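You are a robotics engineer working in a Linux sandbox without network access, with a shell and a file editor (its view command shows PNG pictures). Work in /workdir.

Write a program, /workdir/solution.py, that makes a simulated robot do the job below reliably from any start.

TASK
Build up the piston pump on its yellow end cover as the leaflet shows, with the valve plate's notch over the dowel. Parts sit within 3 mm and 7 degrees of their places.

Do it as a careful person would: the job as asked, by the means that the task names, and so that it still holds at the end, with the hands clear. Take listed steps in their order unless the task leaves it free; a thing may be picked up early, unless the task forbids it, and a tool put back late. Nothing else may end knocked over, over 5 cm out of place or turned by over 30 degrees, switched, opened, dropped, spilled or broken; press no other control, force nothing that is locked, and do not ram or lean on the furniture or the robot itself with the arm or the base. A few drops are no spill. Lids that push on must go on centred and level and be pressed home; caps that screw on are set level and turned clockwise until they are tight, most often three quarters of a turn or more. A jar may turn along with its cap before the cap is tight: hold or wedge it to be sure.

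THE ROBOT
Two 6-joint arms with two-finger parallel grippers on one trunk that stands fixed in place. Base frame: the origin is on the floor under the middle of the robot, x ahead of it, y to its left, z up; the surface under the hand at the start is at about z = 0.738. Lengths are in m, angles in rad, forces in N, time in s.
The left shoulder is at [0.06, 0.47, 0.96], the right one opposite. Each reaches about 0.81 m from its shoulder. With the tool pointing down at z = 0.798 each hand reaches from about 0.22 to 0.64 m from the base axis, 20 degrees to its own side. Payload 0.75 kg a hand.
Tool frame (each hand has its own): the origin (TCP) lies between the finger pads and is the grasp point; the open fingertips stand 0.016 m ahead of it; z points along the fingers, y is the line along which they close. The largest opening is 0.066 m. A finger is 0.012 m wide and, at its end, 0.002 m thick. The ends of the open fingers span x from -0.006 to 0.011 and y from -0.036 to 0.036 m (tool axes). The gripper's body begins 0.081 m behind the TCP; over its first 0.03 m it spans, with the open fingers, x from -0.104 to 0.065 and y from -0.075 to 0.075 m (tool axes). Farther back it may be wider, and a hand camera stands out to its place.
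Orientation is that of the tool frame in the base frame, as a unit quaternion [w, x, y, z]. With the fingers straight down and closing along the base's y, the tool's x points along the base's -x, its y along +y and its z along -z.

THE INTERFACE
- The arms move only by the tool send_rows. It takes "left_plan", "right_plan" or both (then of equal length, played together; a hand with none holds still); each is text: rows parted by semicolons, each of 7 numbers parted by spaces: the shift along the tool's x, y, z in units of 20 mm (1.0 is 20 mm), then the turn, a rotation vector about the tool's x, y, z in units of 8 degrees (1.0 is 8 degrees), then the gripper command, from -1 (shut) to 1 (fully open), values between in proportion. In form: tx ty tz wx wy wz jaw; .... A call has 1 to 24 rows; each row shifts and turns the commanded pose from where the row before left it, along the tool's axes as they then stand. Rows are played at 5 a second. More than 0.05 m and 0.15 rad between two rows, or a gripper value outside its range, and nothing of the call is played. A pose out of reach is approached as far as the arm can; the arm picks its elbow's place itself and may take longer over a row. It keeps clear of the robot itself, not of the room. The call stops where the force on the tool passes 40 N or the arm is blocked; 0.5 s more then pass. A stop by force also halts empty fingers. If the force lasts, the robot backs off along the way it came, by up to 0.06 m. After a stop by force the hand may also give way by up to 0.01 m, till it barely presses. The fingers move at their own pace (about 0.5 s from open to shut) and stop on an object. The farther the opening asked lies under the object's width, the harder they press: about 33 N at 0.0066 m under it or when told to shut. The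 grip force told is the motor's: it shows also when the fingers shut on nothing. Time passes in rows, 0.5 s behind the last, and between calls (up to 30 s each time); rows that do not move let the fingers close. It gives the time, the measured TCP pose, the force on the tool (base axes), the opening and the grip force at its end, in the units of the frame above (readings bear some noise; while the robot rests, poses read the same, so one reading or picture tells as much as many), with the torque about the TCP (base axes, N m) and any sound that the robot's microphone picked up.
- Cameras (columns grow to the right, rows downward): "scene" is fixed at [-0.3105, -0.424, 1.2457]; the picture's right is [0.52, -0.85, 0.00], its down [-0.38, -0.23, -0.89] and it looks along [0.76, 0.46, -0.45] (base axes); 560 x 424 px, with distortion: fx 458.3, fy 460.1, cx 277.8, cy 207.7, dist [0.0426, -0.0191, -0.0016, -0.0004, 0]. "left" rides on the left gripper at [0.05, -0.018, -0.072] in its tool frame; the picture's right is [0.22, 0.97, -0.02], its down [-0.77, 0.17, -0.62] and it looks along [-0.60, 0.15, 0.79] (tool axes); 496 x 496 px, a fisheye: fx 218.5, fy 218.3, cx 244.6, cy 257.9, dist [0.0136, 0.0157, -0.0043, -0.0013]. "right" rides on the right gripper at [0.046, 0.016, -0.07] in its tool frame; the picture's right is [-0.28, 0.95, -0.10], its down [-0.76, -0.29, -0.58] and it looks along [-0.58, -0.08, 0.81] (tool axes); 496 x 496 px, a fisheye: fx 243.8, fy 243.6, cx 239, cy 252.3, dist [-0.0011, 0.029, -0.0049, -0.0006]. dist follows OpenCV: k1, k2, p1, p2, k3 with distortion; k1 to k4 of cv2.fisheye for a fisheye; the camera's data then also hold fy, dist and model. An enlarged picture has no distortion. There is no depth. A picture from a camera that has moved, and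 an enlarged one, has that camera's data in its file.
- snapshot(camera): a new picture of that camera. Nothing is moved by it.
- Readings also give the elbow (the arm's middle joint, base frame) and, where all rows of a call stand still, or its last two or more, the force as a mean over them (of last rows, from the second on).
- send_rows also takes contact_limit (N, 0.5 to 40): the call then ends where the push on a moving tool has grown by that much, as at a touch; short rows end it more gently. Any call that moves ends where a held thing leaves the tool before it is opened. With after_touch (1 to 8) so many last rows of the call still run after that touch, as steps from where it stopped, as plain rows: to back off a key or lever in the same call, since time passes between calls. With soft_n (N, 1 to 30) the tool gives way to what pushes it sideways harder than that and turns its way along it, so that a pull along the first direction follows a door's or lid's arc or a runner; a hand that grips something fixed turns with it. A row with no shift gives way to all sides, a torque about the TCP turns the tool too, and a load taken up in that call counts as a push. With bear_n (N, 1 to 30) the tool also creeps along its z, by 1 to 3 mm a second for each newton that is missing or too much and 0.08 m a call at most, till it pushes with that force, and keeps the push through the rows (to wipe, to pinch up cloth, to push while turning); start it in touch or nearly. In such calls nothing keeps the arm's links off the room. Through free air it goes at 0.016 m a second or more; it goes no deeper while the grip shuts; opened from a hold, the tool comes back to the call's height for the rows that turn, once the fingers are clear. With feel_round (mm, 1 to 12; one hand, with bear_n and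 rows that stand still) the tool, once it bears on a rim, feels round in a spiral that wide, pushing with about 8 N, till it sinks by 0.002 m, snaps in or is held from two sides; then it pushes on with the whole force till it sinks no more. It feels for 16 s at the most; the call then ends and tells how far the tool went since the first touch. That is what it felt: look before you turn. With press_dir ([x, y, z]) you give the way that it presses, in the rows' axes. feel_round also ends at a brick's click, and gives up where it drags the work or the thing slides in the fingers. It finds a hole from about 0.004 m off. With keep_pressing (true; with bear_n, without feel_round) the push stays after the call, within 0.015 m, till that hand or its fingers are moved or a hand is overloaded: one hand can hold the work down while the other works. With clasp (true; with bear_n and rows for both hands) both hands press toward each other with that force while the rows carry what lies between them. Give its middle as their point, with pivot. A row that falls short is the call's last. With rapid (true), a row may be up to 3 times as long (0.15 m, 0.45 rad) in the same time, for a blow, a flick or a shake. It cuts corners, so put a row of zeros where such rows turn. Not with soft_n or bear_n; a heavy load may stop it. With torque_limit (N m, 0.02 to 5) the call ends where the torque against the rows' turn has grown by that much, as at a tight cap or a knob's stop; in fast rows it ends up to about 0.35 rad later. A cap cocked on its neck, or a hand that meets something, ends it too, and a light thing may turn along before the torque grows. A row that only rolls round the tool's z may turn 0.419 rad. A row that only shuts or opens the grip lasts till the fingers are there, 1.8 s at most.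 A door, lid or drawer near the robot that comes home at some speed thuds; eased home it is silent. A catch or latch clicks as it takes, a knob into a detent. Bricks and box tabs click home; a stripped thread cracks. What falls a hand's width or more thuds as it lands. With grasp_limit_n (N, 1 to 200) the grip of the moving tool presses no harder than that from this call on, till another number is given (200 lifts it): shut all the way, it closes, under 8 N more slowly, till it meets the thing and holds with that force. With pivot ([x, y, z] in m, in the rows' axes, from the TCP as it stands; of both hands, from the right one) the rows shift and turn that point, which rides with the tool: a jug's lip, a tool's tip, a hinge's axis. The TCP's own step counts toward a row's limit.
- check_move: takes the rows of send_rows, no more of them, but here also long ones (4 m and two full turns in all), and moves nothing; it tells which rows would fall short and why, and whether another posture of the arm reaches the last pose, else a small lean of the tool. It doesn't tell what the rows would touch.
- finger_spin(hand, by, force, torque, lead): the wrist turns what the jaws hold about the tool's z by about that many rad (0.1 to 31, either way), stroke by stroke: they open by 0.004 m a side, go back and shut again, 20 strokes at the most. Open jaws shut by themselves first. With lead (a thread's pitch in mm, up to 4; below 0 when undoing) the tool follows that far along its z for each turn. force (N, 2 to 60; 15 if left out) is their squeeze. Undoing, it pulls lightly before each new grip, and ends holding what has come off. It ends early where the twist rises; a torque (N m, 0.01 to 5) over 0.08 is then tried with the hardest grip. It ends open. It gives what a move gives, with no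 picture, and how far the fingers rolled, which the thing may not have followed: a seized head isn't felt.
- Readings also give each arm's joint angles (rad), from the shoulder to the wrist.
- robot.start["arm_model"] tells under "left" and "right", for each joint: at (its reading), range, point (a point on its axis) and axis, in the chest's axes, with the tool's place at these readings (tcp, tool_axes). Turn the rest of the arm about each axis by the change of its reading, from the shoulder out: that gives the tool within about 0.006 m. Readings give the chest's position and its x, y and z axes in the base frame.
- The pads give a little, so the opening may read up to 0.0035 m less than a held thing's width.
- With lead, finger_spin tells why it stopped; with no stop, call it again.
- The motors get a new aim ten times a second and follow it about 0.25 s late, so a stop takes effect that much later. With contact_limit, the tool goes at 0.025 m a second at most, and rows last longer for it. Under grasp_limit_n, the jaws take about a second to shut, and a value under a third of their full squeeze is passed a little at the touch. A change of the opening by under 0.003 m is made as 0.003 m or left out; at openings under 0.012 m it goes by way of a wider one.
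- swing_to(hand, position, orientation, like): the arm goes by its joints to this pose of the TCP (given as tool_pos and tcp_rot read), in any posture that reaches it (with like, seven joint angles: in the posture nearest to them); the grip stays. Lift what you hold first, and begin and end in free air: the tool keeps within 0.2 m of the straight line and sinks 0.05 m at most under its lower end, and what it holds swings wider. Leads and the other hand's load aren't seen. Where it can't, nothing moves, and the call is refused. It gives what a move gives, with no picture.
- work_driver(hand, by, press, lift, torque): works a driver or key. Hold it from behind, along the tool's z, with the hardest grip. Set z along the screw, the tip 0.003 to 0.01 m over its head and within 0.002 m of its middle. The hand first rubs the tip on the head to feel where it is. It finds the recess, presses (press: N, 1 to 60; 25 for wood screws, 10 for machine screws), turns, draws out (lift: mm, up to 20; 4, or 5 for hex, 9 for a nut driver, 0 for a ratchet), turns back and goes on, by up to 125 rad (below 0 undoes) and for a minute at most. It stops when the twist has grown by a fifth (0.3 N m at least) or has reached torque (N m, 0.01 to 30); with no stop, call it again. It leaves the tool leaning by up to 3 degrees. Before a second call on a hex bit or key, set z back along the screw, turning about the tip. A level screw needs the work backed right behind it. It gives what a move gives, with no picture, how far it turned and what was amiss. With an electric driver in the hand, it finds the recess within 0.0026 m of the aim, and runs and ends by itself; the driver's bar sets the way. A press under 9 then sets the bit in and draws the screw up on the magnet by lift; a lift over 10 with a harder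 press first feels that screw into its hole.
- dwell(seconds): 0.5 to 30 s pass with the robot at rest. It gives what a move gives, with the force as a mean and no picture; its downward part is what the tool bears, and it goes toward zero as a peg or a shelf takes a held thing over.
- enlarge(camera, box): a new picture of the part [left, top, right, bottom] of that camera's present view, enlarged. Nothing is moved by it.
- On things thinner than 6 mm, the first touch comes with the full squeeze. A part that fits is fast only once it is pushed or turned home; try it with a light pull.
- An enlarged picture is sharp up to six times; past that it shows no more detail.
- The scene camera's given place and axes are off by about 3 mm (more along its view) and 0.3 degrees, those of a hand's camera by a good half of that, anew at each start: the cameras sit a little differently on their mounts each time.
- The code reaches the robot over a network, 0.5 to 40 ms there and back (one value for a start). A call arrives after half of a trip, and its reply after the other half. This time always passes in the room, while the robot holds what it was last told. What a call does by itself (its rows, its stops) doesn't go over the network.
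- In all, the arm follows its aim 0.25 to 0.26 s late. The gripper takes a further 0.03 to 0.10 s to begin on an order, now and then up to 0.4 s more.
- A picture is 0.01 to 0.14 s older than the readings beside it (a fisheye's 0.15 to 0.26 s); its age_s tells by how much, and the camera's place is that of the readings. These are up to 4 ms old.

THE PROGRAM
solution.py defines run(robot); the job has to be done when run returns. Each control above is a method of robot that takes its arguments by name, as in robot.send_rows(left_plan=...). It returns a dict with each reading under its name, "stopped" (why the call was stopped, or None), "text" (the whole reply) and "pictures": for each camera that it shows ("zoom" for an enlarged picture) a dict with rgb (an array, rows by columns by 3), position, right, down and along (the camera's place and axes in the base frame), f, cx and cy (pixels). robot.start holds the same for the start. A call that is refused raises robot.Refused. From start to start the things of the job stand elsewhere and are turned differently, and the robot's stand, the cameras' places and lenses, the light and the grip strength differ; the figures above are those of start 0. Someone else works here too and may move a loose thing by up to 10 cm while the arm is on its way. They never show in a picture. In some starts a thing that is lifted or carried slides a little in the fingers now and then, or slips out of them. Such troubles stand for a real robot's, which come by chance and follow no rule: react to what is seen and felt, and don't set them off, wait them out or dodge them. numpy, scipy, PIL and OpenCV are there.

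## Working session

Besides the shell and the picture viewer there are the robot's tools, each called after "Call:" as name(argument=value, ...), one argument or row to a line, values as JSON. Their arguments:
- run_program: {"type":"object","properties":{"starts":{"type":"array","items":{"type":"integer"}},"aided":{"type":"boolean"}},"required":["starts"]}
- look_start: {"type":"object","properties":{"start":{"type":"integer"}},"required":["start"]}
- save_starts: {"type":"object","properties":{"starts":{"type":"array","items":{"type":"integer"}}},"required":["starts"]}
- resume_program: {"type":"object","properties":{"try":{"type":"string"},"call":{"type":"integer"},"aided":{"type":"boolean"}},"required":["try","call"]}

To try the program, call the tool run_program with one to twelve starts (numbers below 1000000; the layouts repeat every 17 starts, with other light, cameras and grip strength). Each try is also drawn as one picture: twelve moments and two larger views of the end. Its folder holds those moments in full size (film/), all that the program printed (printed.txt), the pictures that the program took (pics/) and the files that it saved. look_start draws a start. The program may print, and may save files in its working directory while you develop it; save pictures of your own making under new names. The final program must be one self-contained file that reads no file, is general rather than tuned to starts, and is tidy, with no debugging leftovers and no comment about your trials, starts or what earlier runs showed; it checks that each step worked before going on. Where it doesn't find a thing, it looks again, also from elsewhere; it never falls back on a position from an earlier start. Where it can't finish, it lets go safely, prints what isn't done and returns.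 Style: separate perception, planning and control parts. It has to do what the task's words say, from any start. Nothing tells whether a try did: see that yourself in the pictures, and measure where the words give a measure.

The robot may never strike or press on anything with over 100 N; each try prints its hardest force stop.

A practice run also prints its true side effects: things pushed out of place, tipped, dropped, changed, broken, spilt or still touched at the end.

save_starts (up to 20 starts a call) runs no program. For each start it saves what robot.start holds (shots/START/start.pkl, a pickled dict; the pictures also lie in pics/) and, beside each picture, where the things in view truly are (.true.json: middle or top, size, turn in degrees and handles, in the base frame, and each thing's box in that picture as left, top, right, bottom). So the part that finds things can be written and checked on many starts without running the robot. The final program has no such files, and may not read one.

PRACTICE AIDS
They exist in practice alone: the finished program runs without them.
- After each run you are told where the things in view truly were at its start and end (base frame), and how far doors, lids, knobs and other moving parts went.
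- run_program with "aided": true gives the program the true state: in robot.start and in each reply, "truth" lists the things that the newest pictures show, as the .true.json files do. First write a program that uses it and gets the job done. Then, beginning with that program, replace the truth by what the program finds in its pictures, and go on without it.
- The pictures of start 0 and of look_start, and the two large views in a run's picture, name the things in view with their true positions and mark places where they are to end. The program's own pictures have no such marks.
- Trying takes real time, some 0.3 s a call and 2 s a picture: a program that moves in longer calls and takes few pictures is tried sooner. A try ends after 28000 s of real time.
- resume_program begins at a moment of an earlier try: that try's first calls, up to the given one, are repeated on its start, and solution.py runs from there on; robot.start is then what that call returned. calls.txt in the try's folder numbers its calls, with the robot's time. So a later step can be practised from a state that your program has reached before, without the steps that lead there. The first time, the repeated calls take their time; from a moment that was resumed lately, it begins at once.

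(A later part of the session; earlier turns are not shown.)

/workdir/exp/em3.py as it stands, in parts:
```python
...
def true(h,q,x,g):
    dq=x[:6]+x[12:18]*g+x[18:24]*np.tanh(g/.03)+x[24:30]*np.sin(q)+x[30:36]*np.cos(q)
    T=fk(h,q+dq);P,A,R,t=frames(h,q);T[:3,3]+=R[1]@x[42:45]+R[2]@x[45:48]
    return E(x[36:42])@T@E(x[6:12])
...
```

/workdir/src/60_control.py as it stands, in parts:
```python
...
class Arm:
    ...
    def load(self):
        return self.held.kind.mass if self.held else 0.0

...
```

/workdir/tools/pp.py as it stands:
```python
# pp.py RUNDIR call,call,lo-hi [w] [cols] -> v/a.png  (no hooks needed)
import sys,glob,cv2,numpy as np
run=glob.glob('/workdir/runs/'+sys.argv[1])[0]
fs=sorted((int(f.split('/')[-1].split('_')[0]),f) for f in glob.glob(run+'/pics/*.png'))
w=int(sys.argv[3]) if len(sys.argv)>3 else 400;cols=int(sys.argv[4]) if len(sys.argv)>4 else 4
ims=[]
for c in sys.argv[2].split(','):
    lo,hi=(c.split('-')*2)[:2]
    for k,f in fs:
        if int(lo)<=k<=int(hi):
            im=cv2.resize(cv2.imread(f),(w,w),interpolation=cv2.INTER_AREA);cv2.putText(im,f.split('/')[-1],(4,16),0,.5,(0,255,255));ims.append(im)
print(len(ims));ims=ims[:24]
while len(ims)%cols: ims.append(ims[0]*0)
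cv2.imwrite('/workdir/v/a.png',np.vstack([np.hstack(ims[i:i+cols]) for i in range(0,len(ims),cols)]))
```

View /workdir/v/a.png

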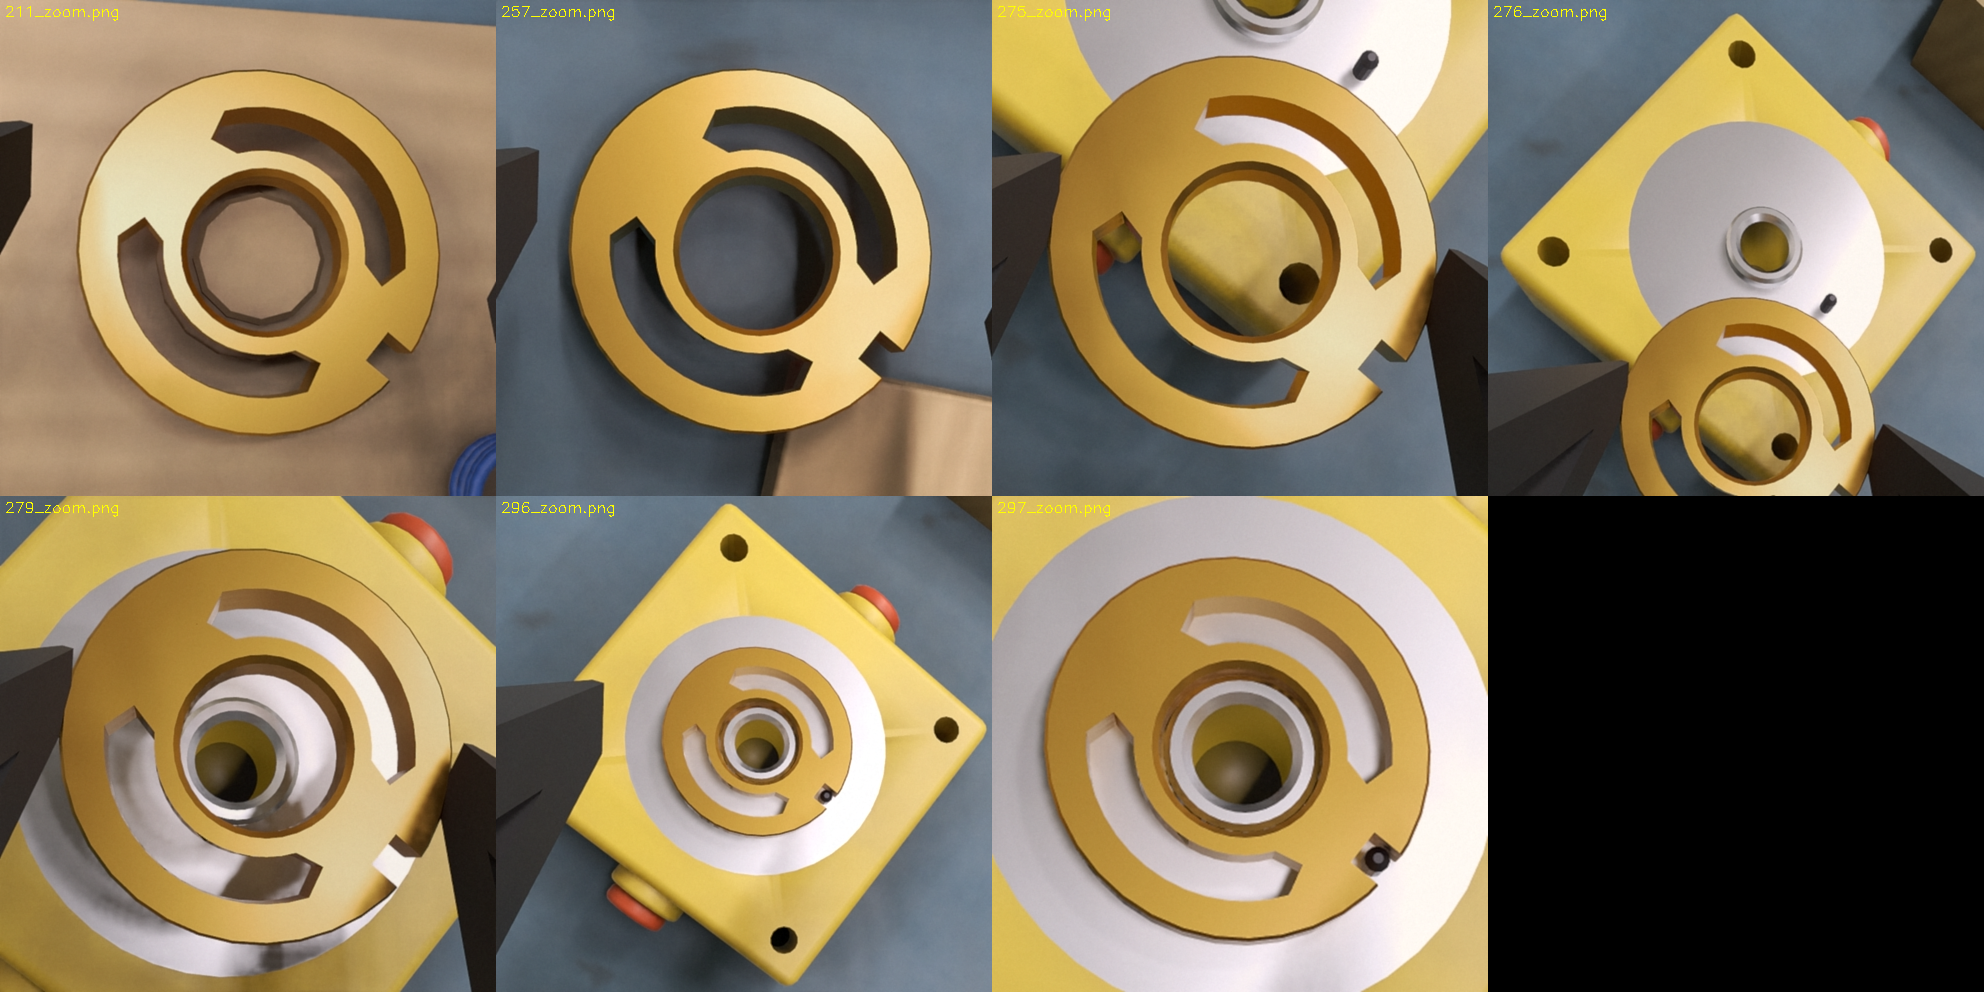

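```bash
cd /workdir && python3 - <<'E'
import json,glob
for f in glob.glob(f'shots/9/pics/*.true.json'):
    d=json.load(open(f))
    for t in (d if isinstance(d,list) else d.get('things',d)):
        if 'board' in str(t.get('name')): print(f,t)
E
ls runs/056_start213/pics | grep png | sort -n | tr '\n' ' ' | sed 's/.png//g; s/_zoom//g' | cut -c1-1500; echo; grep swing runs/056_start213/calls.txt
```

```text
000_left 000_right 000_scene 011_left 012 017 020 024 028 031 037 041 046 049 053 057_right 061_right 065_right 069_right 075_left 078_left 083_left 088_left 091_left 092 093 094 095 096 097 098 099 100 101 106_left 107 108 109 110 111 116_left 117 118 119 120 121 124_left 125 130_right 131 132 133 134 135 136 137 138 143_right 144 145 146 147 148 149 150 154_right 155 156 157 158 159 160 161 163 166_right 167 168 173_right 174 175 176 177 178 179 180 187 190 210 211 215 245 246 254 257 278 279 282 304 305 313 316 344 349_left 350 354 357 375 376 377 380 406 407 408 413 417 430 431 432 435 458 459 460 468 469 473 478_left 479 485 489 506 507 508 512 534 535 536 542 543 548 552_left 553 557 561 573 579 580 581 582 586 603 604 605 606 612 620 624 643 644 645 648 649 673 700 701 702 708 712 716 731 732 733 737 738 772 799 800 801 807 813 817 821 837 838 839 842 843 868 900 901 902 931 932 933 939 945 949 953 970 971 972 975 976 1003 1031 1032 1033 1039 1045 1049 1052 1067 1068 1069 1073 1074 1095 1123 1124 1125 1131 1137 1141 1144 1160 1161 1162 1165 1166 1185 1213 1214 1215 1222 1228 1232 1235 1250 1251 1252 1256 1257 1282 1309 1310 1311 1317 1326 1327 1334 1340_left 1341 1345 1349 1359 1367 1368 1369 1373 1389 1390 1391 

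3 6.8 s swing_to
6 14.8 s swing_to
302 335.8 s swing_to
304 339.7 s swing_to
```

View /workdir/runs/056_start213/film.png

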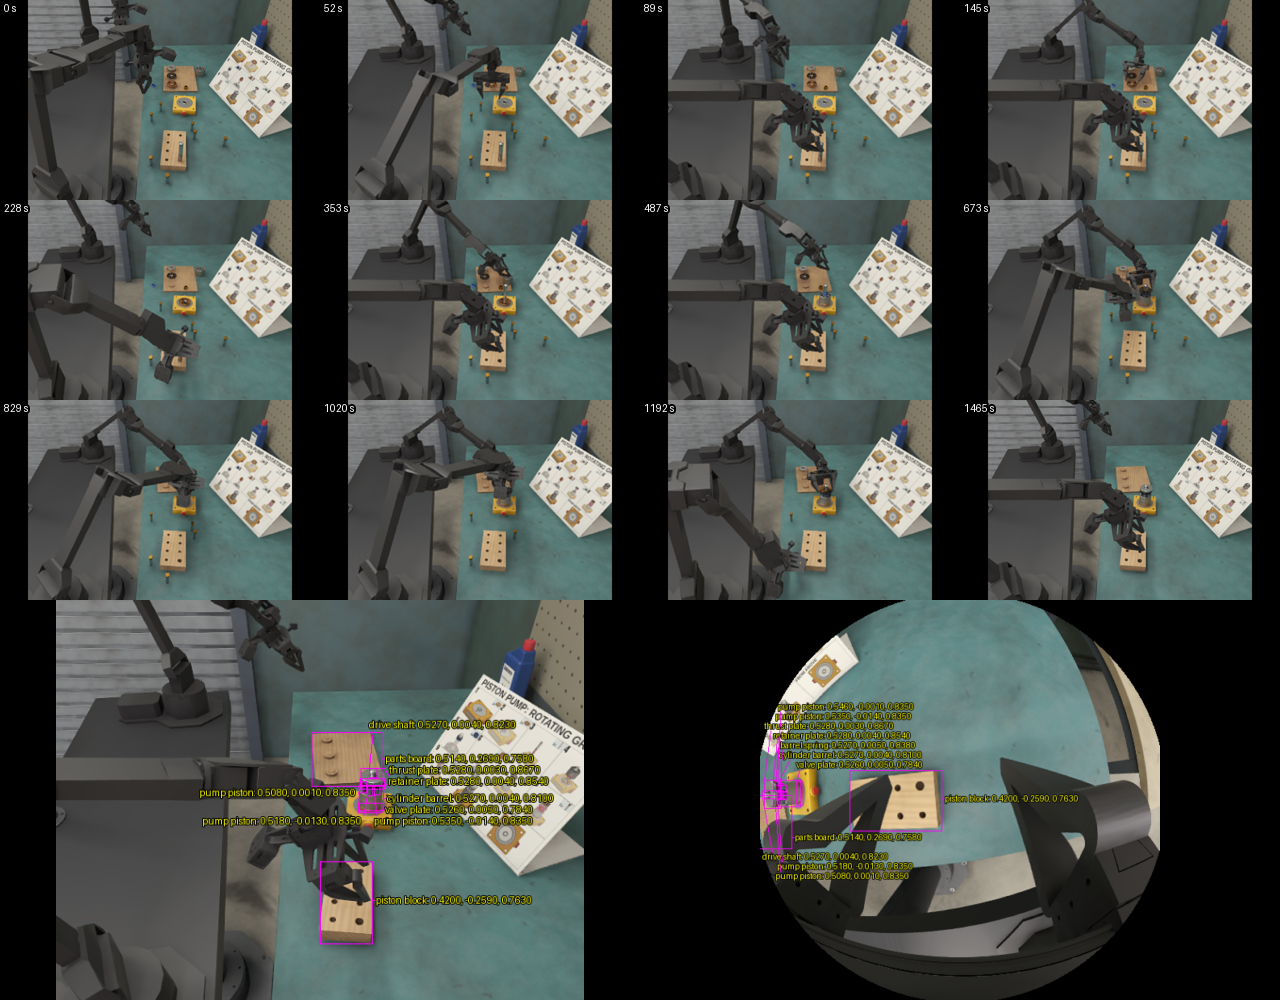

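```bash
cd /workdir && python3 tools/pp.py 056_start213 245-380 320 5; sed -n 235,312p runs/056_start213/calls.txt | tr '\n' ';' | sed 's/ s send_rows//g'; ls -d runs/*start{9,111,128,179}
```

```text
20
235 229.8;236 230.9;237 233.1;238 234.2;239 235.9;240 237.4;241 239.2;242 240.9;243 242.3;244 245.3;245 246.4;246 247.2;247 247.2 s enlarge;248 247.2 s enlarge;249 249.4;250 250.2;251 250.2 s enlarge;252 251.1;253 252.1;254 253.2;255 254.1;256 255.0;257 256.0;258 257.3;259 258.4;260 259.7;261 261.9;262 263.2;263 264.3;264 266.1;265 267.6;266 268.8;267 269.9;268 271.0;269 272.1;270 272.9;271 272.9 s enlarge;272 273.0 s enlarge;273 278.6;274 282.6;275 288.0;276 292.9;277 293.6;278 294.3;279 294.4 s enlarge;280 295.5;281 296.3;282 296.3 s enlarge;283 297.3;284 298.4;285 299.3;286 300.4;287 302.0;288 303.5;289 305.0;290 306.3;291 308.4;292 309.6;293 312.8;294 314.7;295 317.4;296 320.3;297 321.9;298 324.4;299 325.1;300 330.5;301 335.0;302 335.8 s swing_to;303 338.9;304 339.7 s swing_to;305 340.4;306 341.1;307 341.1 s enlarge;308 344.3;309 346.7;310 348.0;311 348.7;312 348.7 s snapshot;runs/040_start9
runs/045_start111
runs/046_start128
runs/047_start9
runs/054_start179
```

View /workdir/v/a.png

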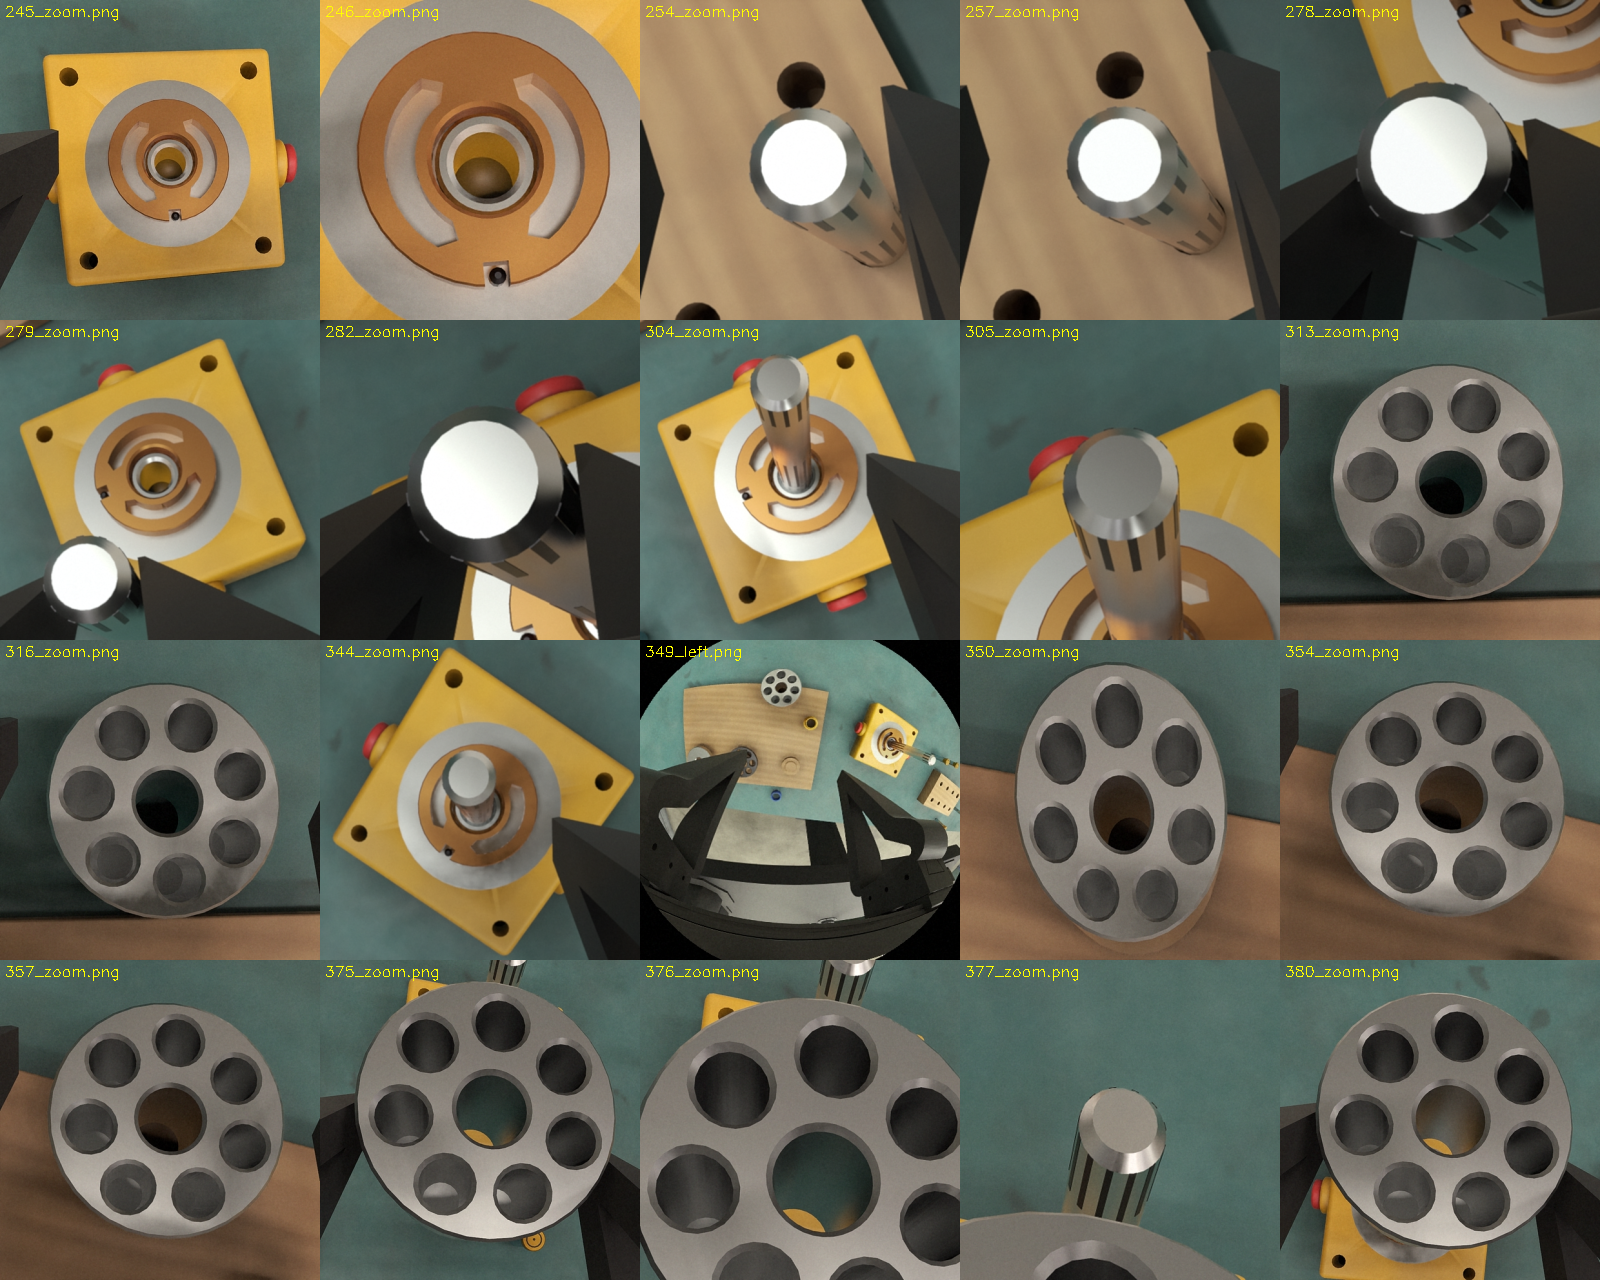

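```bash
cd /workdir && for r in 054_start179 046_start128; do echo $r; grep -n -E "PICK|TROUBLE|DRAG" runs/$r/trace.txt | head -8 | cut -c1-260; done; cat dev/hooks.py | head -120; cat dev/resume.py
```

```text
054_start179
118: 119  119/108 PICK valve plate [444.13 138.69 763.25] left lean 39 head -126 -> -36 cost 1.93 real 108 cpu 10
176: 170  186/171 PICK drive shaft [ 374.08 -373.6   870.45] right lean 33 head 52 -> 81 cost 0.07 real 171 cpu 12
258: 241  274/243 PICK cylinder barrel [637.67 239.85 781.57] left lean 39 head 3 -> -36 cost 1.67 real 243 cpu 14
328: 298  353/329 PICK spring [341.46 164.78 748.98] left lean 39 head -72 -> -66 cost 2.07 real 329 cpu 15
389: 348  414/384 PICK ball guide [516.39 100.56 761.89] left lean 39 head -4 -> -36 cost 1.88 real 384 cpu 16
455: 402  477/448 PICK retainer plate [460.03 226.5  760.21] left lean 39 head -99 -> -66 cost 1.05 real 448 cpu 17
462: 410  492/460 TROUBLE the retainer plate is no longer where it was
477: 421  511/476 PICK retainer plate [444.94 229.33 760.1 ] left lean 39 head -97 -> -66 cost 1.03 real 476 cpu 21
046_start128
193: 214  179/223 PICK valve plate [499.96 181.14 776.21] left lean 39 head -119 -> -30 cost 2.01 real 223 cpu 15
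246: 257  239/280 PICK drive shaft [ 429.71 -329.4   884.27] right lean 39 head 56 -> 60 cost 0.31 real 280 cpu 17
310: 311  309/343 PICK cylinder barrel [693.16 281.21 793.87] left lean 39 head 9 -> -30 cost 3.05 real 343 cpu 18
393: 381  411/471 PICK spring [397.77 206.52 762.15] left lean 39 head -3 -> -30 cost 2.05 real 471 cpu 19
460: 436  471/539 PICK ball guide [571.06 142.96 775.22] left lean 39 head -8 -> -30 cost 1.47 real 539 cpu 20
466: 442  477/544 TROUBLE the ball guide is no longer where it was
480: 452  492/556 PICK ball guide [546.32 158.18 774.24] left lean 39 head -68 -> -60 cost 1.83 real 556 cpu 21
545: 505  555/634 PICK retainer plate [515.76 268.43 773.44] left lean 39 head 40 -> -30 cost 0.76 real 634 cpu 22


# ---- development hooks ----
import pickle, time, traceback
cv2.setNumThreads(1)
np.set_printoptions(precision=2, suppress=True, linewidth=220)
PICS=[];LOG=[];CALL=[0];TRUTH=[];NOW=[0.];JOB=[None];T0=time.time()
class _Robot:
    def __init__(s,r): s._r=r;s.start=r.start;s.Refused=r.Refused;s.note(r.start)
    def note(s,rep):
        for t in rep.get('truth',[]) or []:
            TRUTH[:]=[o for o in TRUTH if not(o['name']==t['name'] and ('piston' not in t['name'] or 'block' in t['name'] or norm(np.subtract(o['centre'],t['centre']))<.005))]+[t]
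    def __getattr__(s,n):
        def f(**k):
            rep=getattr(s._r,n)(**k);CALL[0]+=1;s.note(rep);NOW[0]=rep.get('time',NOW[0])
            for c,p in (rep.get('pictures') or {}).items(): p['call']=CALL[0];p['cam']=c;PICS.append(CALL[0])
            if 'out of reach' in rep.get('text',''): say('REPLY',[l for l in rep['text'].split('\n') if 'reach' in l])
            if rep.get('stopped') or 'ound' in rep.get('text','').replace('round',''): say('REPLY',rep.get('stopped'),[l for l in rep['text'].split('\n') if 'ound' in l])
            return rep
        return f
TRACE=open('trace.txt','w')
def say(*a): print('%4d %4.0f/%.0f'%(CALL[0],NOW[0],time.time()-T0),*a,flush=True,file=TRACE)
def wrapm(cls,name,after=None,before=None):
    old=getattr(cls,name)
    def f(*a,**k):
        if before: before(*a,**k)
        r=old(*a,**k)
        if after: after(r,*a,**k)
        return r
    setattr(cls,name,f)
def _v(r,v,p,st,mount,op,plane):
    v.pic={k:x for k,x in p.items() if k!='rgb'};v.op=op
    LOG.append(dict(t='view',pic=v.pic,hand=st.hand,joints=st.joints,load=st.load,mount=mount,op=op,plane=plane,cam=JOB[0].calibration.camera(st),table=JOB[0].calibration.table))
wrapm(View,'__init__',_v)
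wrapm(Job,'__init__',before=lambda j,r:JOB.__setitem__(0,j))
_locate=locate
def locate(view,kind,guess,reach,yaws,lifts=(0.,),tilt=.5*DEG):
    f=_locate(view,kind,guess,reach,yaws,lifts,tilt)
    LOG.append(dict(t='fit',pic=view.pic,kind=kind.name if kind not in ROTORS else 'rotor%d'%ROTORS.index(kind),guess=guess,reach=reach,yaws=yaws,lifts=lifts,tilt=tilt,clear=cv2.imencode('.png',view.clear)[1],pose=f and f.pose,q=f and f.quality,cam=JOB[0].calibration.camera(view.stance)))
    if f: d=to_motion(inverse(guess)@f.pose);say('  fit',view.stance.hand[0],kind.name,'q%.2f'%f.quality,d[:3]/MM,d[3:]/DEG)
    else: say('  fit',kind.name,None)
    return f
wrapm(Arm,'_send',lambda r,a,*x:LOG.append(dict(t='send',call=CALL[0],hand=a.hand,aim=a.aim,joints=a.joints,tool=a.tool,op=a.opening,terms=a.slack.terms.copy(),load=a.load,ft=a._ft)))
wrapm(Arm,'_read',lambda r,a,rep:setattr(a,'_ft',np.r_[rep[a.hand+'_ft_force'],rep[a.hand+'_ft_torque']]))
wrapm(Arm,'_drive',lambda r,a,path,ways,*x:LOG[-1].update(ways=ways,n=len(path)))
wrapm(Arm,'_best_shift',lambda r,a,*x:setattr(a,'_b',r))
def _st(r,a,g,p,*x,**k):
    LOG[-1].update(miss=a.miss(g,p),turn=to_motion(inverse(g)@a.tool)[3:],b=a._b);say('    step',a.miss(g,p)/MM,LOG[-1]['turn']/DEG,'f %.1f'%a.upward_force)
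wrapm(Arm,'step',_st)
wrapm(Arm,'follow',lambda r,a,P,*x,**k:say('    follow',P[-1][:3,3]/MM,(a.tool[:3,3]-P[-1][:3,3])/MM))
wrapm(Arm,'set_opening',lambda r,a,o,*x,**k:say('    open %.1f -> %.1f'%(o/MM,a.opening/MM)))
wrapm(Handler,'pick',before=lambda j,t,p,*x,**k:say('PICK',t.kind.name,t.top/MM,p.hand,'lean %.0f head %.0f -> %.0f cost %.2f'%(p.lean/DEG,wrap(p.pick_heading)/DEG,wrap(p.place_heading)/DEG,p.cost),'real %.0f cpu %.0f'%(time.time()-T0,time.process_time())))
wrapm(Bench,'record',lambda r,b,t,f,*x,**k:say('  rec',t.kind.name,t.top/MM,'%.1f'%(yaw_of(t.pose)/DEG),'dz %.1f'%((b.pose_of(f)[2,3]-t.top[2])/MM)))
wrapm(Bench,'observe_held',lambda r,b,a:say('  HELD',a.held.kind.name,r,to_motion(a.hold@inverse(a._h))[3:]/DEG,(a.hold-a._h)[:3,3]/MM,'tilt %.1f'%(tilt_of(a.tool@a.hold)/DEG),'M %.2f'%norm(a._ft[3:5])),lambda b,a:setattr(a,'_h',a.hold))
def _sw(r,b,a,w):
    LOG.append(dict(t='swing',call=CALL[0],tool=a.tool,hold=a._h,cam=w.camera));say('SWING',r,to_motion(a.hold@inverse(a._h))[3:]/DEG)
wrapm(Bench,'observe_swing',_sw,lambda b,a,w:setattr(a,'_h',a.hold))
wrapm(Bench,'observe_lying',lambda r,b,a,t:say('LYING',t.kind.name,r,t.top/MM,t.pose[:3,2]))
wrapm(Fitter,'_enter',lambda r,j,a,*x:say('ENTER',r))
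wrapm(Handler,'set_down',before=lambda j,a,st,*x:say('SETDOWN',a.hand,a.held.kind.name,st.top/MM))
wrapm(Job,'recover',before=lambda j:(say('RECOVER'),_ck(j,'rk')))
wrapm(Arm,'approach',lambda r,a,g,p,t:say('  APPROACH',a.miss(g,p)/MM))
wrapm(Fitter,'insert',lambda r,j,a,*x:say('INSERT',a.held.kind.name,r))
wrapm(Bench,'observe_rotor',lambda r,b,a:say('  ROTOR',a.hand,r,(b.all(RETAINER)[0].top-b.all(COVER)[0].top)/MM,'%.1f'%(yaw_of(b.all(RETAINER)[0].pose)/DEG)))
wrapm(Bench,'find_over',lambda r,b,a,t,seat,*x:say('SITS',t.kind.name,None if not r else (t.pose-seat)[:3,3]/MM,'' if not r else '%.1f'%(wrap(yaw_of(t.pose)-yaw_of(seat),TURN/max(t.kind.symmetry,1))/DEG)))
wrapm(Bench,'record_loose',lambda r,b,t,f:t.level or say('  ODD',t.kind.name,t.top/MM,'tilt %.1f'%(tilt_of(t.pose)/DEG)))
wrapm(Arm,'lower',lambda r,a,*x,**k:say('  LOWER %.1f f %.1f -> %.1f'%(r/MM,a._f0,a.upward_force)),lambda a,*x,**k:setattr(a,'_f0',a.upward_force))
wrapm(Steady,'hold',lambda r,s:say('STEADY %.0f %.0f F%.0f'%(s.heading/DEG,s.lean/DEG,s.force),s.arm._ft))
wrapm(Arm,'_restate_aim',lambda r,a:say('RESTATE',a.hand,(a.tool-a._t)[:3,3]/MM),lambda a:setattr(a,'_t',a.tool))
wrapm(Arm,'press',lambda r,a,g,p,l:say('  PRESS left %.1f force %.1f'%(r/MM,l),a.miss(g,p)/MM))
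wrapm(Arm,'bear',lambda r,a,P,f:say('    bear',a.hand[0],'%.1f'%f,a.tool[2,3]/MM,(a.tool-P[-1])[:3,3]/MM,a.upward_force))
wrapm(Failed,'__init__',lambda r,e,*x:say('TROUBLE',*x))
class _P(pickle.Pickler):
    def persistent_id(s,o):
        if isinstance(o,_Robot): return 'ROBOT'
        if isinstance(o,Kind) or (isinstance(o,type) and globals().get(o.__name__) is o): return [k for k,v in globals().items() if v is o][0]
class _U(pickle.Unpickler):
    def persistent_load(s,n): return globals()[n]
def _ck(j,n='ck'): say('CHECKPOINT',n,j.pump.to_do()[0].name);j._rec=n=='rk';_P(open('ck_%d.pkl'%CALL[0],'wb'),1).dump(j)
wrapm(Job,'fit_next',before=_ck)
wrapm(Job,'gather_pistons',before=_ck)
_run=run
def run(robot):
    try: _run(_Robot(robot))
    except BaseException: print(traceback.format_exc()[-300:]);say(traceback.format_exc())
    finally:
        c=JOB[0].calibration
        say('END real %.0f cpu %.0f'%(time.time()-T0,time.process_time()))
        pickle.dump(dict(log=LOG,piccalls=PICS,truth=TRUTH,errors=c.errors,table=c.table,mounts=c.nominal_mounts,things=[(t.kind.name,t.pose,t.fitted) for t in JOB[0].bench.things]),open('log.pkl','wb'))
def _load(robot):
    global ROBOT
    import base64,zlib,io
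    ROBOT=robot;job=JOB[0]=_U(io.BytesIO(zlib.decompress(base64.b64decode(CK)))).load();CALL[0]=CKCALL
    for h,a in job.mover.arms.items(): a.partner=job.mover.arms[OTHER[h]];a.__dict__.setdefault('aim_known',False)
    for k,v in dict(ahead=0.,gripping=False,force=6.).items(): job.steady.__dict__.setdefault(k,v)
    job.handler.bad_spots=[]
    return job
def _run(robot):
    job=_load(robot)
    first=[job._rec]
    def step():
        if first and first.pop(): raise Failed('resumed')
        if job.pump.to_do()[0] is VALVE: job.gather_pistons()
    job.attempt(step)
    for _ in range(globals().get('NPARTS',99)):
        if job.pump.to_do(): job.attempt(job.fit_next)
    job.withdraw()
```

```bash
cd /workdir && sed -n 258,300p runs/054_start179/trace.txt | cut -c1-150; echo; sed -n 310,360p runs/046_start128/trace.txt | cut -c1-150; cat tools/ck.py; ls runs/054_start179/ck*
```

```text
 241  274/243 PICK cylinder barrel [637.67 239.85 781.57] left lean 39 head 3 -> -36 cost 1.67 real 243 cpu 14
 243  284/249     follow [ 393.36 -400.08  973.94] [ 0.64 -0.13  3.45]
 244  287/251     follow [627.45 239.36 821.52] [-0.05 -0.3  -2.53]
 244  287/251     open 66.0 -> 65.7
 247  288/252   fit l cylinder barrel q0.99 [ 0.95 -1.62 -1.88] [-0.39  0.52 -0.27]
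 247  288/252   rec cylinder barrel [638.48 238.13 780.48] -15.2 dz -0.1
 248  290/253     follow [628.25 237.62 805.45] [0.46 1.   1.86]
 248  290/253     open 66.0 -> 65.7
 250  290/254   fit l cylinder barrel q0.96 [ 0.37 -0.1  -0.02] [-0.73  0.11 -0.16]
 250  290/254   rec cylinder barrel [639.12 238.09 780.82] -15.3 dz -0.0
 251  291/254     step [-2.38 -1.38 -2.03] [0.5  0.03 0.68] f 2.9
 252  292/255     step [-0.55 -0.79  0.03] [ 0.42 -0.05  0.58] f 0.9
 253  293/255     step [-0.47 -1.24  0.85] [0.3  0.   0.91] f 2.0
 254  294/256     step [ 0.18 -0.13 -0.83] [ 0.24 -0.03  0.76] f 2.6
 254  294/256   APPROACH [ 0.18 -0.13  0.17]
 255  295/257     step [-0.08  0.13 -1.09] [ 0.31 -0.09  0.87] f 2.2
 256  297/258     step [-0.4   0.55 -2.32] [ 0.41 -0.23  0.86] f 2.9
 257  298/258     step [-0.5   0.26 -3.51] [ 0.25 -0.13  0.72] f 2.7
 257  298/258   LOWER -2.8 f 2.6 -> 2.7
 258  300/260     open 55.0 -> 57.8
 259  302/262     open 0.0 -> 57.8
 260  304/266     bear l 0.0 770.8450981673176 [ 4.57 -0.49  0.04] -4.1
 261  305/270     step [ -3.24   2.12 -10.37] [ 0.35 -0.88  0.06] f -11.1
 262  308/274     step [ -3.93   2.23 -10.09] [ 0.36 -0.91  0.1 ] f -11.1
 263  311/276     step [ -4.64   3.17 -10.59] [ 0.48 -1.01  0.06] f -11.0
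 264  313/278     follow [610.72 248.59 852.44] [-1.93  0.31 -9.93]
 265  316/282     follow [391.94  14.87 929.03] [-4.21  0.35 -5.26]
 267  317/283   fit l cylinder barrel q0.97 [-0.61  0.28  0.17] [ 1.05 -0.43 -0.29]
 267  317/283   HELD cylinder barrel True [0.5  0.74 0.77] [-0.28 -0.45 -0.44] tilt 1.1 M 0.06
 268  317/284   fit l end cover q0.99 [-0.59 -0.23 -0.29] [0.15 0.1  0.13]
 268  317/284   rec end cover [471.24 -43.39 769.03] -105.5 dz -0.1
 269  317/284   fit l drive shaft q0.92 [ 0.5   0.91 -0.78] [-0.1  -0.04 -0.  ]
 269  317/284   rec drive shaft [471.77 -43.5  876.67] -105.6 dz -0.4
 270  319/287     follow [463.1  -37.81 925.15] [0.22 1.03 3.37]
 272  320/288   fit l cylinder barrel q0.95 [ 0.03 -0.02 -0.2 ] [-0.68 -0.36 -0.1 ]
 272  320/288   HELD cylinder barrel True [-0.66  0.13 -0.39] [-0.11  0.03  0.18] tilt 0.8 M 0.04
 273  321/289     step [ 0.53 -0.4   1.89] [-0.73  0.15 -0.34] f -6.4
 274  322/290     step [-0.9   1.45 -2.68] [-0.78  0.24 -0.21] f -4.6
 275  323/291     step [-0.22  0.56 -1.16] [-0.84  0.37 -0.27] f -3.5
 276  324/292     step [ 0.19 -0.28  0.19] [-0.87  0.55 -0.21] f -3.9
 277  325/293     step [ 0.19 -0.28  2.19] [-0.87  0.55 -0.21] f -3.7
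 278  326/294     step [-0.17  0.29 -3.34] [-0.75  0.03 -0.2 ] f -4.9
 278  326/294   APPROACH [-0.17  0.29 -3.34]

 311  309/343 PICK cylinder barrel [693.16 281.21 793.87] left lean 39 head 9 -> -30 cost 3.05 real 343 cpu 18
 313  319/349     follow [ 393.9  -403.86  993.32] [-0.47  0.71 -3.73]
 314  322/351     follow [683.08 279.68 834.66] [-3.6  -3.97  0.21]
 314  322/351     open 66.0 -> 66.0
 317  323/353   fit l cylinder barrel q0.98 [ 0.32 -0.95 -0.69] [-0.86  0.33 -0.09]
 317  323/353   rec cylinder barrel [693.41 280.22 793.37] -15.3 dz -0.1
 318  324/353     follow [683.28 278.66 818.33] [ 1.45 -1.74  3.1 ]
 318  324/353     open 66.0 -> 66.0
 321  326/355   fit l cylinder barrel q0.93 [-0.    0.12 -0.04] [-0.56  0.07 -0.06]
 321  326/355   rec cylinder barrel [693.64 280.42 793.55] -15.3 dz -0.0
 322  327/356     step [-0.25 -0.03 -1.7 ] [-0.13  0.6  -0.21] f 1.9
 323  328/357     step [-0.33  0.07 -0.49] [-0.1   0.54 -0.19] f 1.9
 324  329/358     step [-0.34  0.26 -1.34] [-0.04  0.54 -0.2 ] f 2.3
 324  329/358   APPROACH [-0.34  0.26  1.66]
 325  330/359     step [-0.25  0.21 -1.42] [-0.05  0.54 -0.2 ] f 2.2
 326  332/360     step [-1.04  1.13 -3.97] [ 0.08  0.2  -0.02] f 2.6
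 327  333/361     step [ 3.3  -0.32  2.52] [ 0.13  0.32 -0.46] f 2.3
 328  335/362     step [ 1.7  -1.91  0.91] [ 0.24  0.54 -0.54] f 1.2
 329  336/363     step [ 1.81 -1.51  0.69] [ 0.04  0.54 -0.35] f 0.4
 329  336/363   LOWER 0.4 f 2.3 -> 0.4
 330  338/366     open 55.0 -> 57.8
 331  339/367     open 0.0 -> 57.4
 332  343/380     bear l 0.0 785.9420864738397 [ 0.38 -8.12  0.2 ] -4.8
 333  345/385     step [ -4.81   2.47 -10.29] [ 0.45 -1.29 -0.23] f -10.1
 334  348/389     step [-4.1   2.23 -8.58] [ 0.64 -1.83  0.13] f -11.0
 335  351/392     step [-2.34  1.68 -6.55] [ 0.42 -1.4   0.11] f -9.9
 336  352/394     follow [636.09 308.13 871.59] [ -5.86   2.43 -11.5 ]
 337  356/397     follow [442.03  48.8  945.2 ] [-0.45  2.09 -3.12]
 339  357/399   fit l cylinder barrel q0.99 [0.02 0.09 1.43] [ 1.02 -0.78  0.29]
 339  357/399   HELD cylinder barrel True [0.65 1.13 0.17] [ 0.95 -0.08 -1.07] tilt 1.4 M 0.02
 340  357/400   fit l end cover q0.91 [-1.01 -0.65 -1.13] [ 0.11  0.07 -0.02]
 340  357/400   rec end cover [526.77   0.11 781.66] -105.5 dz -0.2
 341  357/401   fit l drive shaft q0.92 [-0.23  0.19 -1.06] [-0.08 -0.08  0.  ]
 341  357/401   rec drive shaft [526.95  -0.29 889.6 ] -105.5 dz -0.4
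 342  359/403     follow [519.22   3.98 939.62] [1.44 2.63 3.5 ]
 344  360/405   fit l cylinder barrel q0.96 [-0.04  0.01  0.06] [-0.3  -0.65  0.02]
 344  360/405   HELD cylinder barrel True [-0.42  0.47 -0.34] [ 0.01 -0.03 -0.07] tilt 0.7 M 0.08
 345  361/406     step [-2.23 -1.94  1.37] [ 0.27  0.66 -0.08] f -6.5
 346  362/407     step [ 0.54  2.36 -1.85] [ 0.22  0.76 -0.25] f -5.1
 347  363/408     step [-1.74  0.1  -1.12] [ 0.29  0.64 -0.44] f -5.3
 348  364/409     step [0.82 0.25 0.79] [ 0.16  0.96 -0.59] f -3.7
 349  365/410     step [0.88 0.07 2.64] [ 0.12  1.01 -0.61] f -2.9
 350  366/411     step [ 0.45  0.06 -0.86] [ 0.27  0.7  -0.56] f -4.9
 350  366/411   APPROACH [ 0.45  0.06 -0.86]
 351  367/413     step [0.44 0.12 0.21] [ 0.42  0.44 -0.58] f -4.9
 352  368/415     step [ 0.89 -0.08  3.28] [ 0.07  0.29 -0.19] f -6.1
 353  370/416     step [ 1.71 -0.54  4.08] [ 0.07  0.28 -0.22] f -7.0
 354  371/419     step [ 0.07  0.97 -1.23] [ 0.31  0.3  -0.48] f -4.3
 354  371/419   LOWER -4.4 f -4.9 -> -4.3
 354  371/419 ENTER True
 355  373/422     step [0.31 0.37 2.4 ] [ 0.23  0.57 -0.59] f -4.3
from tools.lib import *
import tools.lib as _l
class _U(pickle.Unpickler):
    def persistent_load(s,n): return getattr(_l,n,None)
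def ck(run,call=None):
    fs=sorted(glob.glob(f'/workdir/runs/{run}/ck_*.pkl'),key=lambda f:int(f.split('_')[-1][:-4]))
    return _U(open(fs[-1] if call is None else fs[0] if call==0 else f'/workdir/runs/{run}/ck_{call}.pkl','rb')).load()
runs/054_start179/ck_1004.pkl
runs/054_start179/ck_1105.pkl
runs/054_start179/ck_119.pkl
runs/054_start179/ck_1198.pkl
runs/054_start179/ck_1217.pkl
runs/054_start179/ck_1228.pkl
runs/054_start179/ck_170.pkl
runs/054_start179/ck_241.pkl
runs/054_start179/ck_298.pkl
runs/054_start179/ck_348.pkl
runs/054_start179/ck_402.pkl
runs/054_start179/ck_410.pkl
runs/054_start179/ck_421.pkl
runs/054_start179/ck_489.pkl
runs/054_start179/ck_579.pkl
runs/054_start179/ck_671.pkl
runs/054_start179/ck_778.pkl
runs/054_start179/ck_909.pkl
```

```bash
cd /workdir && python3 - <<'E'
import json,glob,numpy as np
for s in range(17):
    T={}
    for f in glob.glob(f'shots/{s}/pics/*.true.json'):
        d=json.load(open(f))
        for t in (d if isinstance(d,list) else d.get('things',d)): T[t['name']]=t
    b=T.get('cylinder barrel');bo=T.get('parts board');c=T.get('pump end cover')
    if b: print(s,b['centre'],'dist %.3f'%np.hypot(b['centre'][0]-.06,b['centre'][1]-.47), bo and (bo['centre'],bo['yaw']), c and 'cover dist L %.3f R %.3f'%(np.hypot(c['centre'][0]-.06,c['centre'][1]-.47),np.hypot(c['centre'][0]-.06,c['centre'][1]+.47)))
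E
```

```text
0 [0.671, 0.183, 0.759] dist 0.675 ([0.447, 0.183, 0.748], -104.0) cover dist L 0.670 R 0.562
1 [0.399, 0.404, 0.769] dist 0.345 ([0.4, 0.169, 0.757], -86.0) cover dist L 0.683 R 0.547
2 [0.432, 0.316, 0.773] dist 0.403 ([0.417, 0.206, 0.753], -84.0) cover dist L 0.690 R 0.589
3 [0.534, 0.191, 0.776] dist 0.550 ([0.47, 0.292, 0.756], -99.0) cover dist L 0.601 R 0.619
4 [0.519, 0.116, 0.776] dist 0.580 None cover dist L 0.648 R 0.618
5 [0.34, -0.086, 0.757] dist 0.623 ([0.368, 0.266, 0.746], -87.0) cover dist L 0.637 R 0.628
6 [0.523, 0.415, 0.77] dist 0.466 ([0.361, 0.245, 0.758], -79.0) cover dist L 0.633 R 0.621
7 [0.579, 0.1, 0.773] dist 0.637 ([0.48, 0.176, 0.752], -83.0) None
8 [0.295, 0.353, 0.758] dist 0.263 ([0.326, 0.169, 0.746], -66.0) cover dist L 0.704 R 0.667
9 [0.633, 0.245, 0.76] dist 0.616 None cover dist L 0.653 R 0.596
10 [0.51, 0.175, 0.771] dist 0.538 ([0.441, 0.215, 0.75], -73.0) cover dist L 0.664 R 0.580
11 [0.577, 0.126, 0.765] dist 0.621 ([0.385, 0.218, 0.754], -81.0) None
12 [0.351, -0.022, 0.76] dist 0.572 ([0.554, 0.263, 0.749], -82.0) cover dist L 0.651 R 0.638
13 [0.306, 0.039, 0.761] dist 0.496 None cover dist L 0.588 R 0.616
14 [0.332, -0.113, 0.765] dist 0.643 ([0.407, 0.184, 0.754], -93.0) cover dist L 0.663 R 0.602
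15 [0.562, 0.061, 0.753] dist 0.648 ([0.374, 0.133, 0.742], -78.0) cover dist L 0.708 R 0.587
16 [0.517, 0.299, 0.767] dist 0.488 ([0.47, 0.185, 0.746], -79.0) cover dist L 0.708 R 0.639
```

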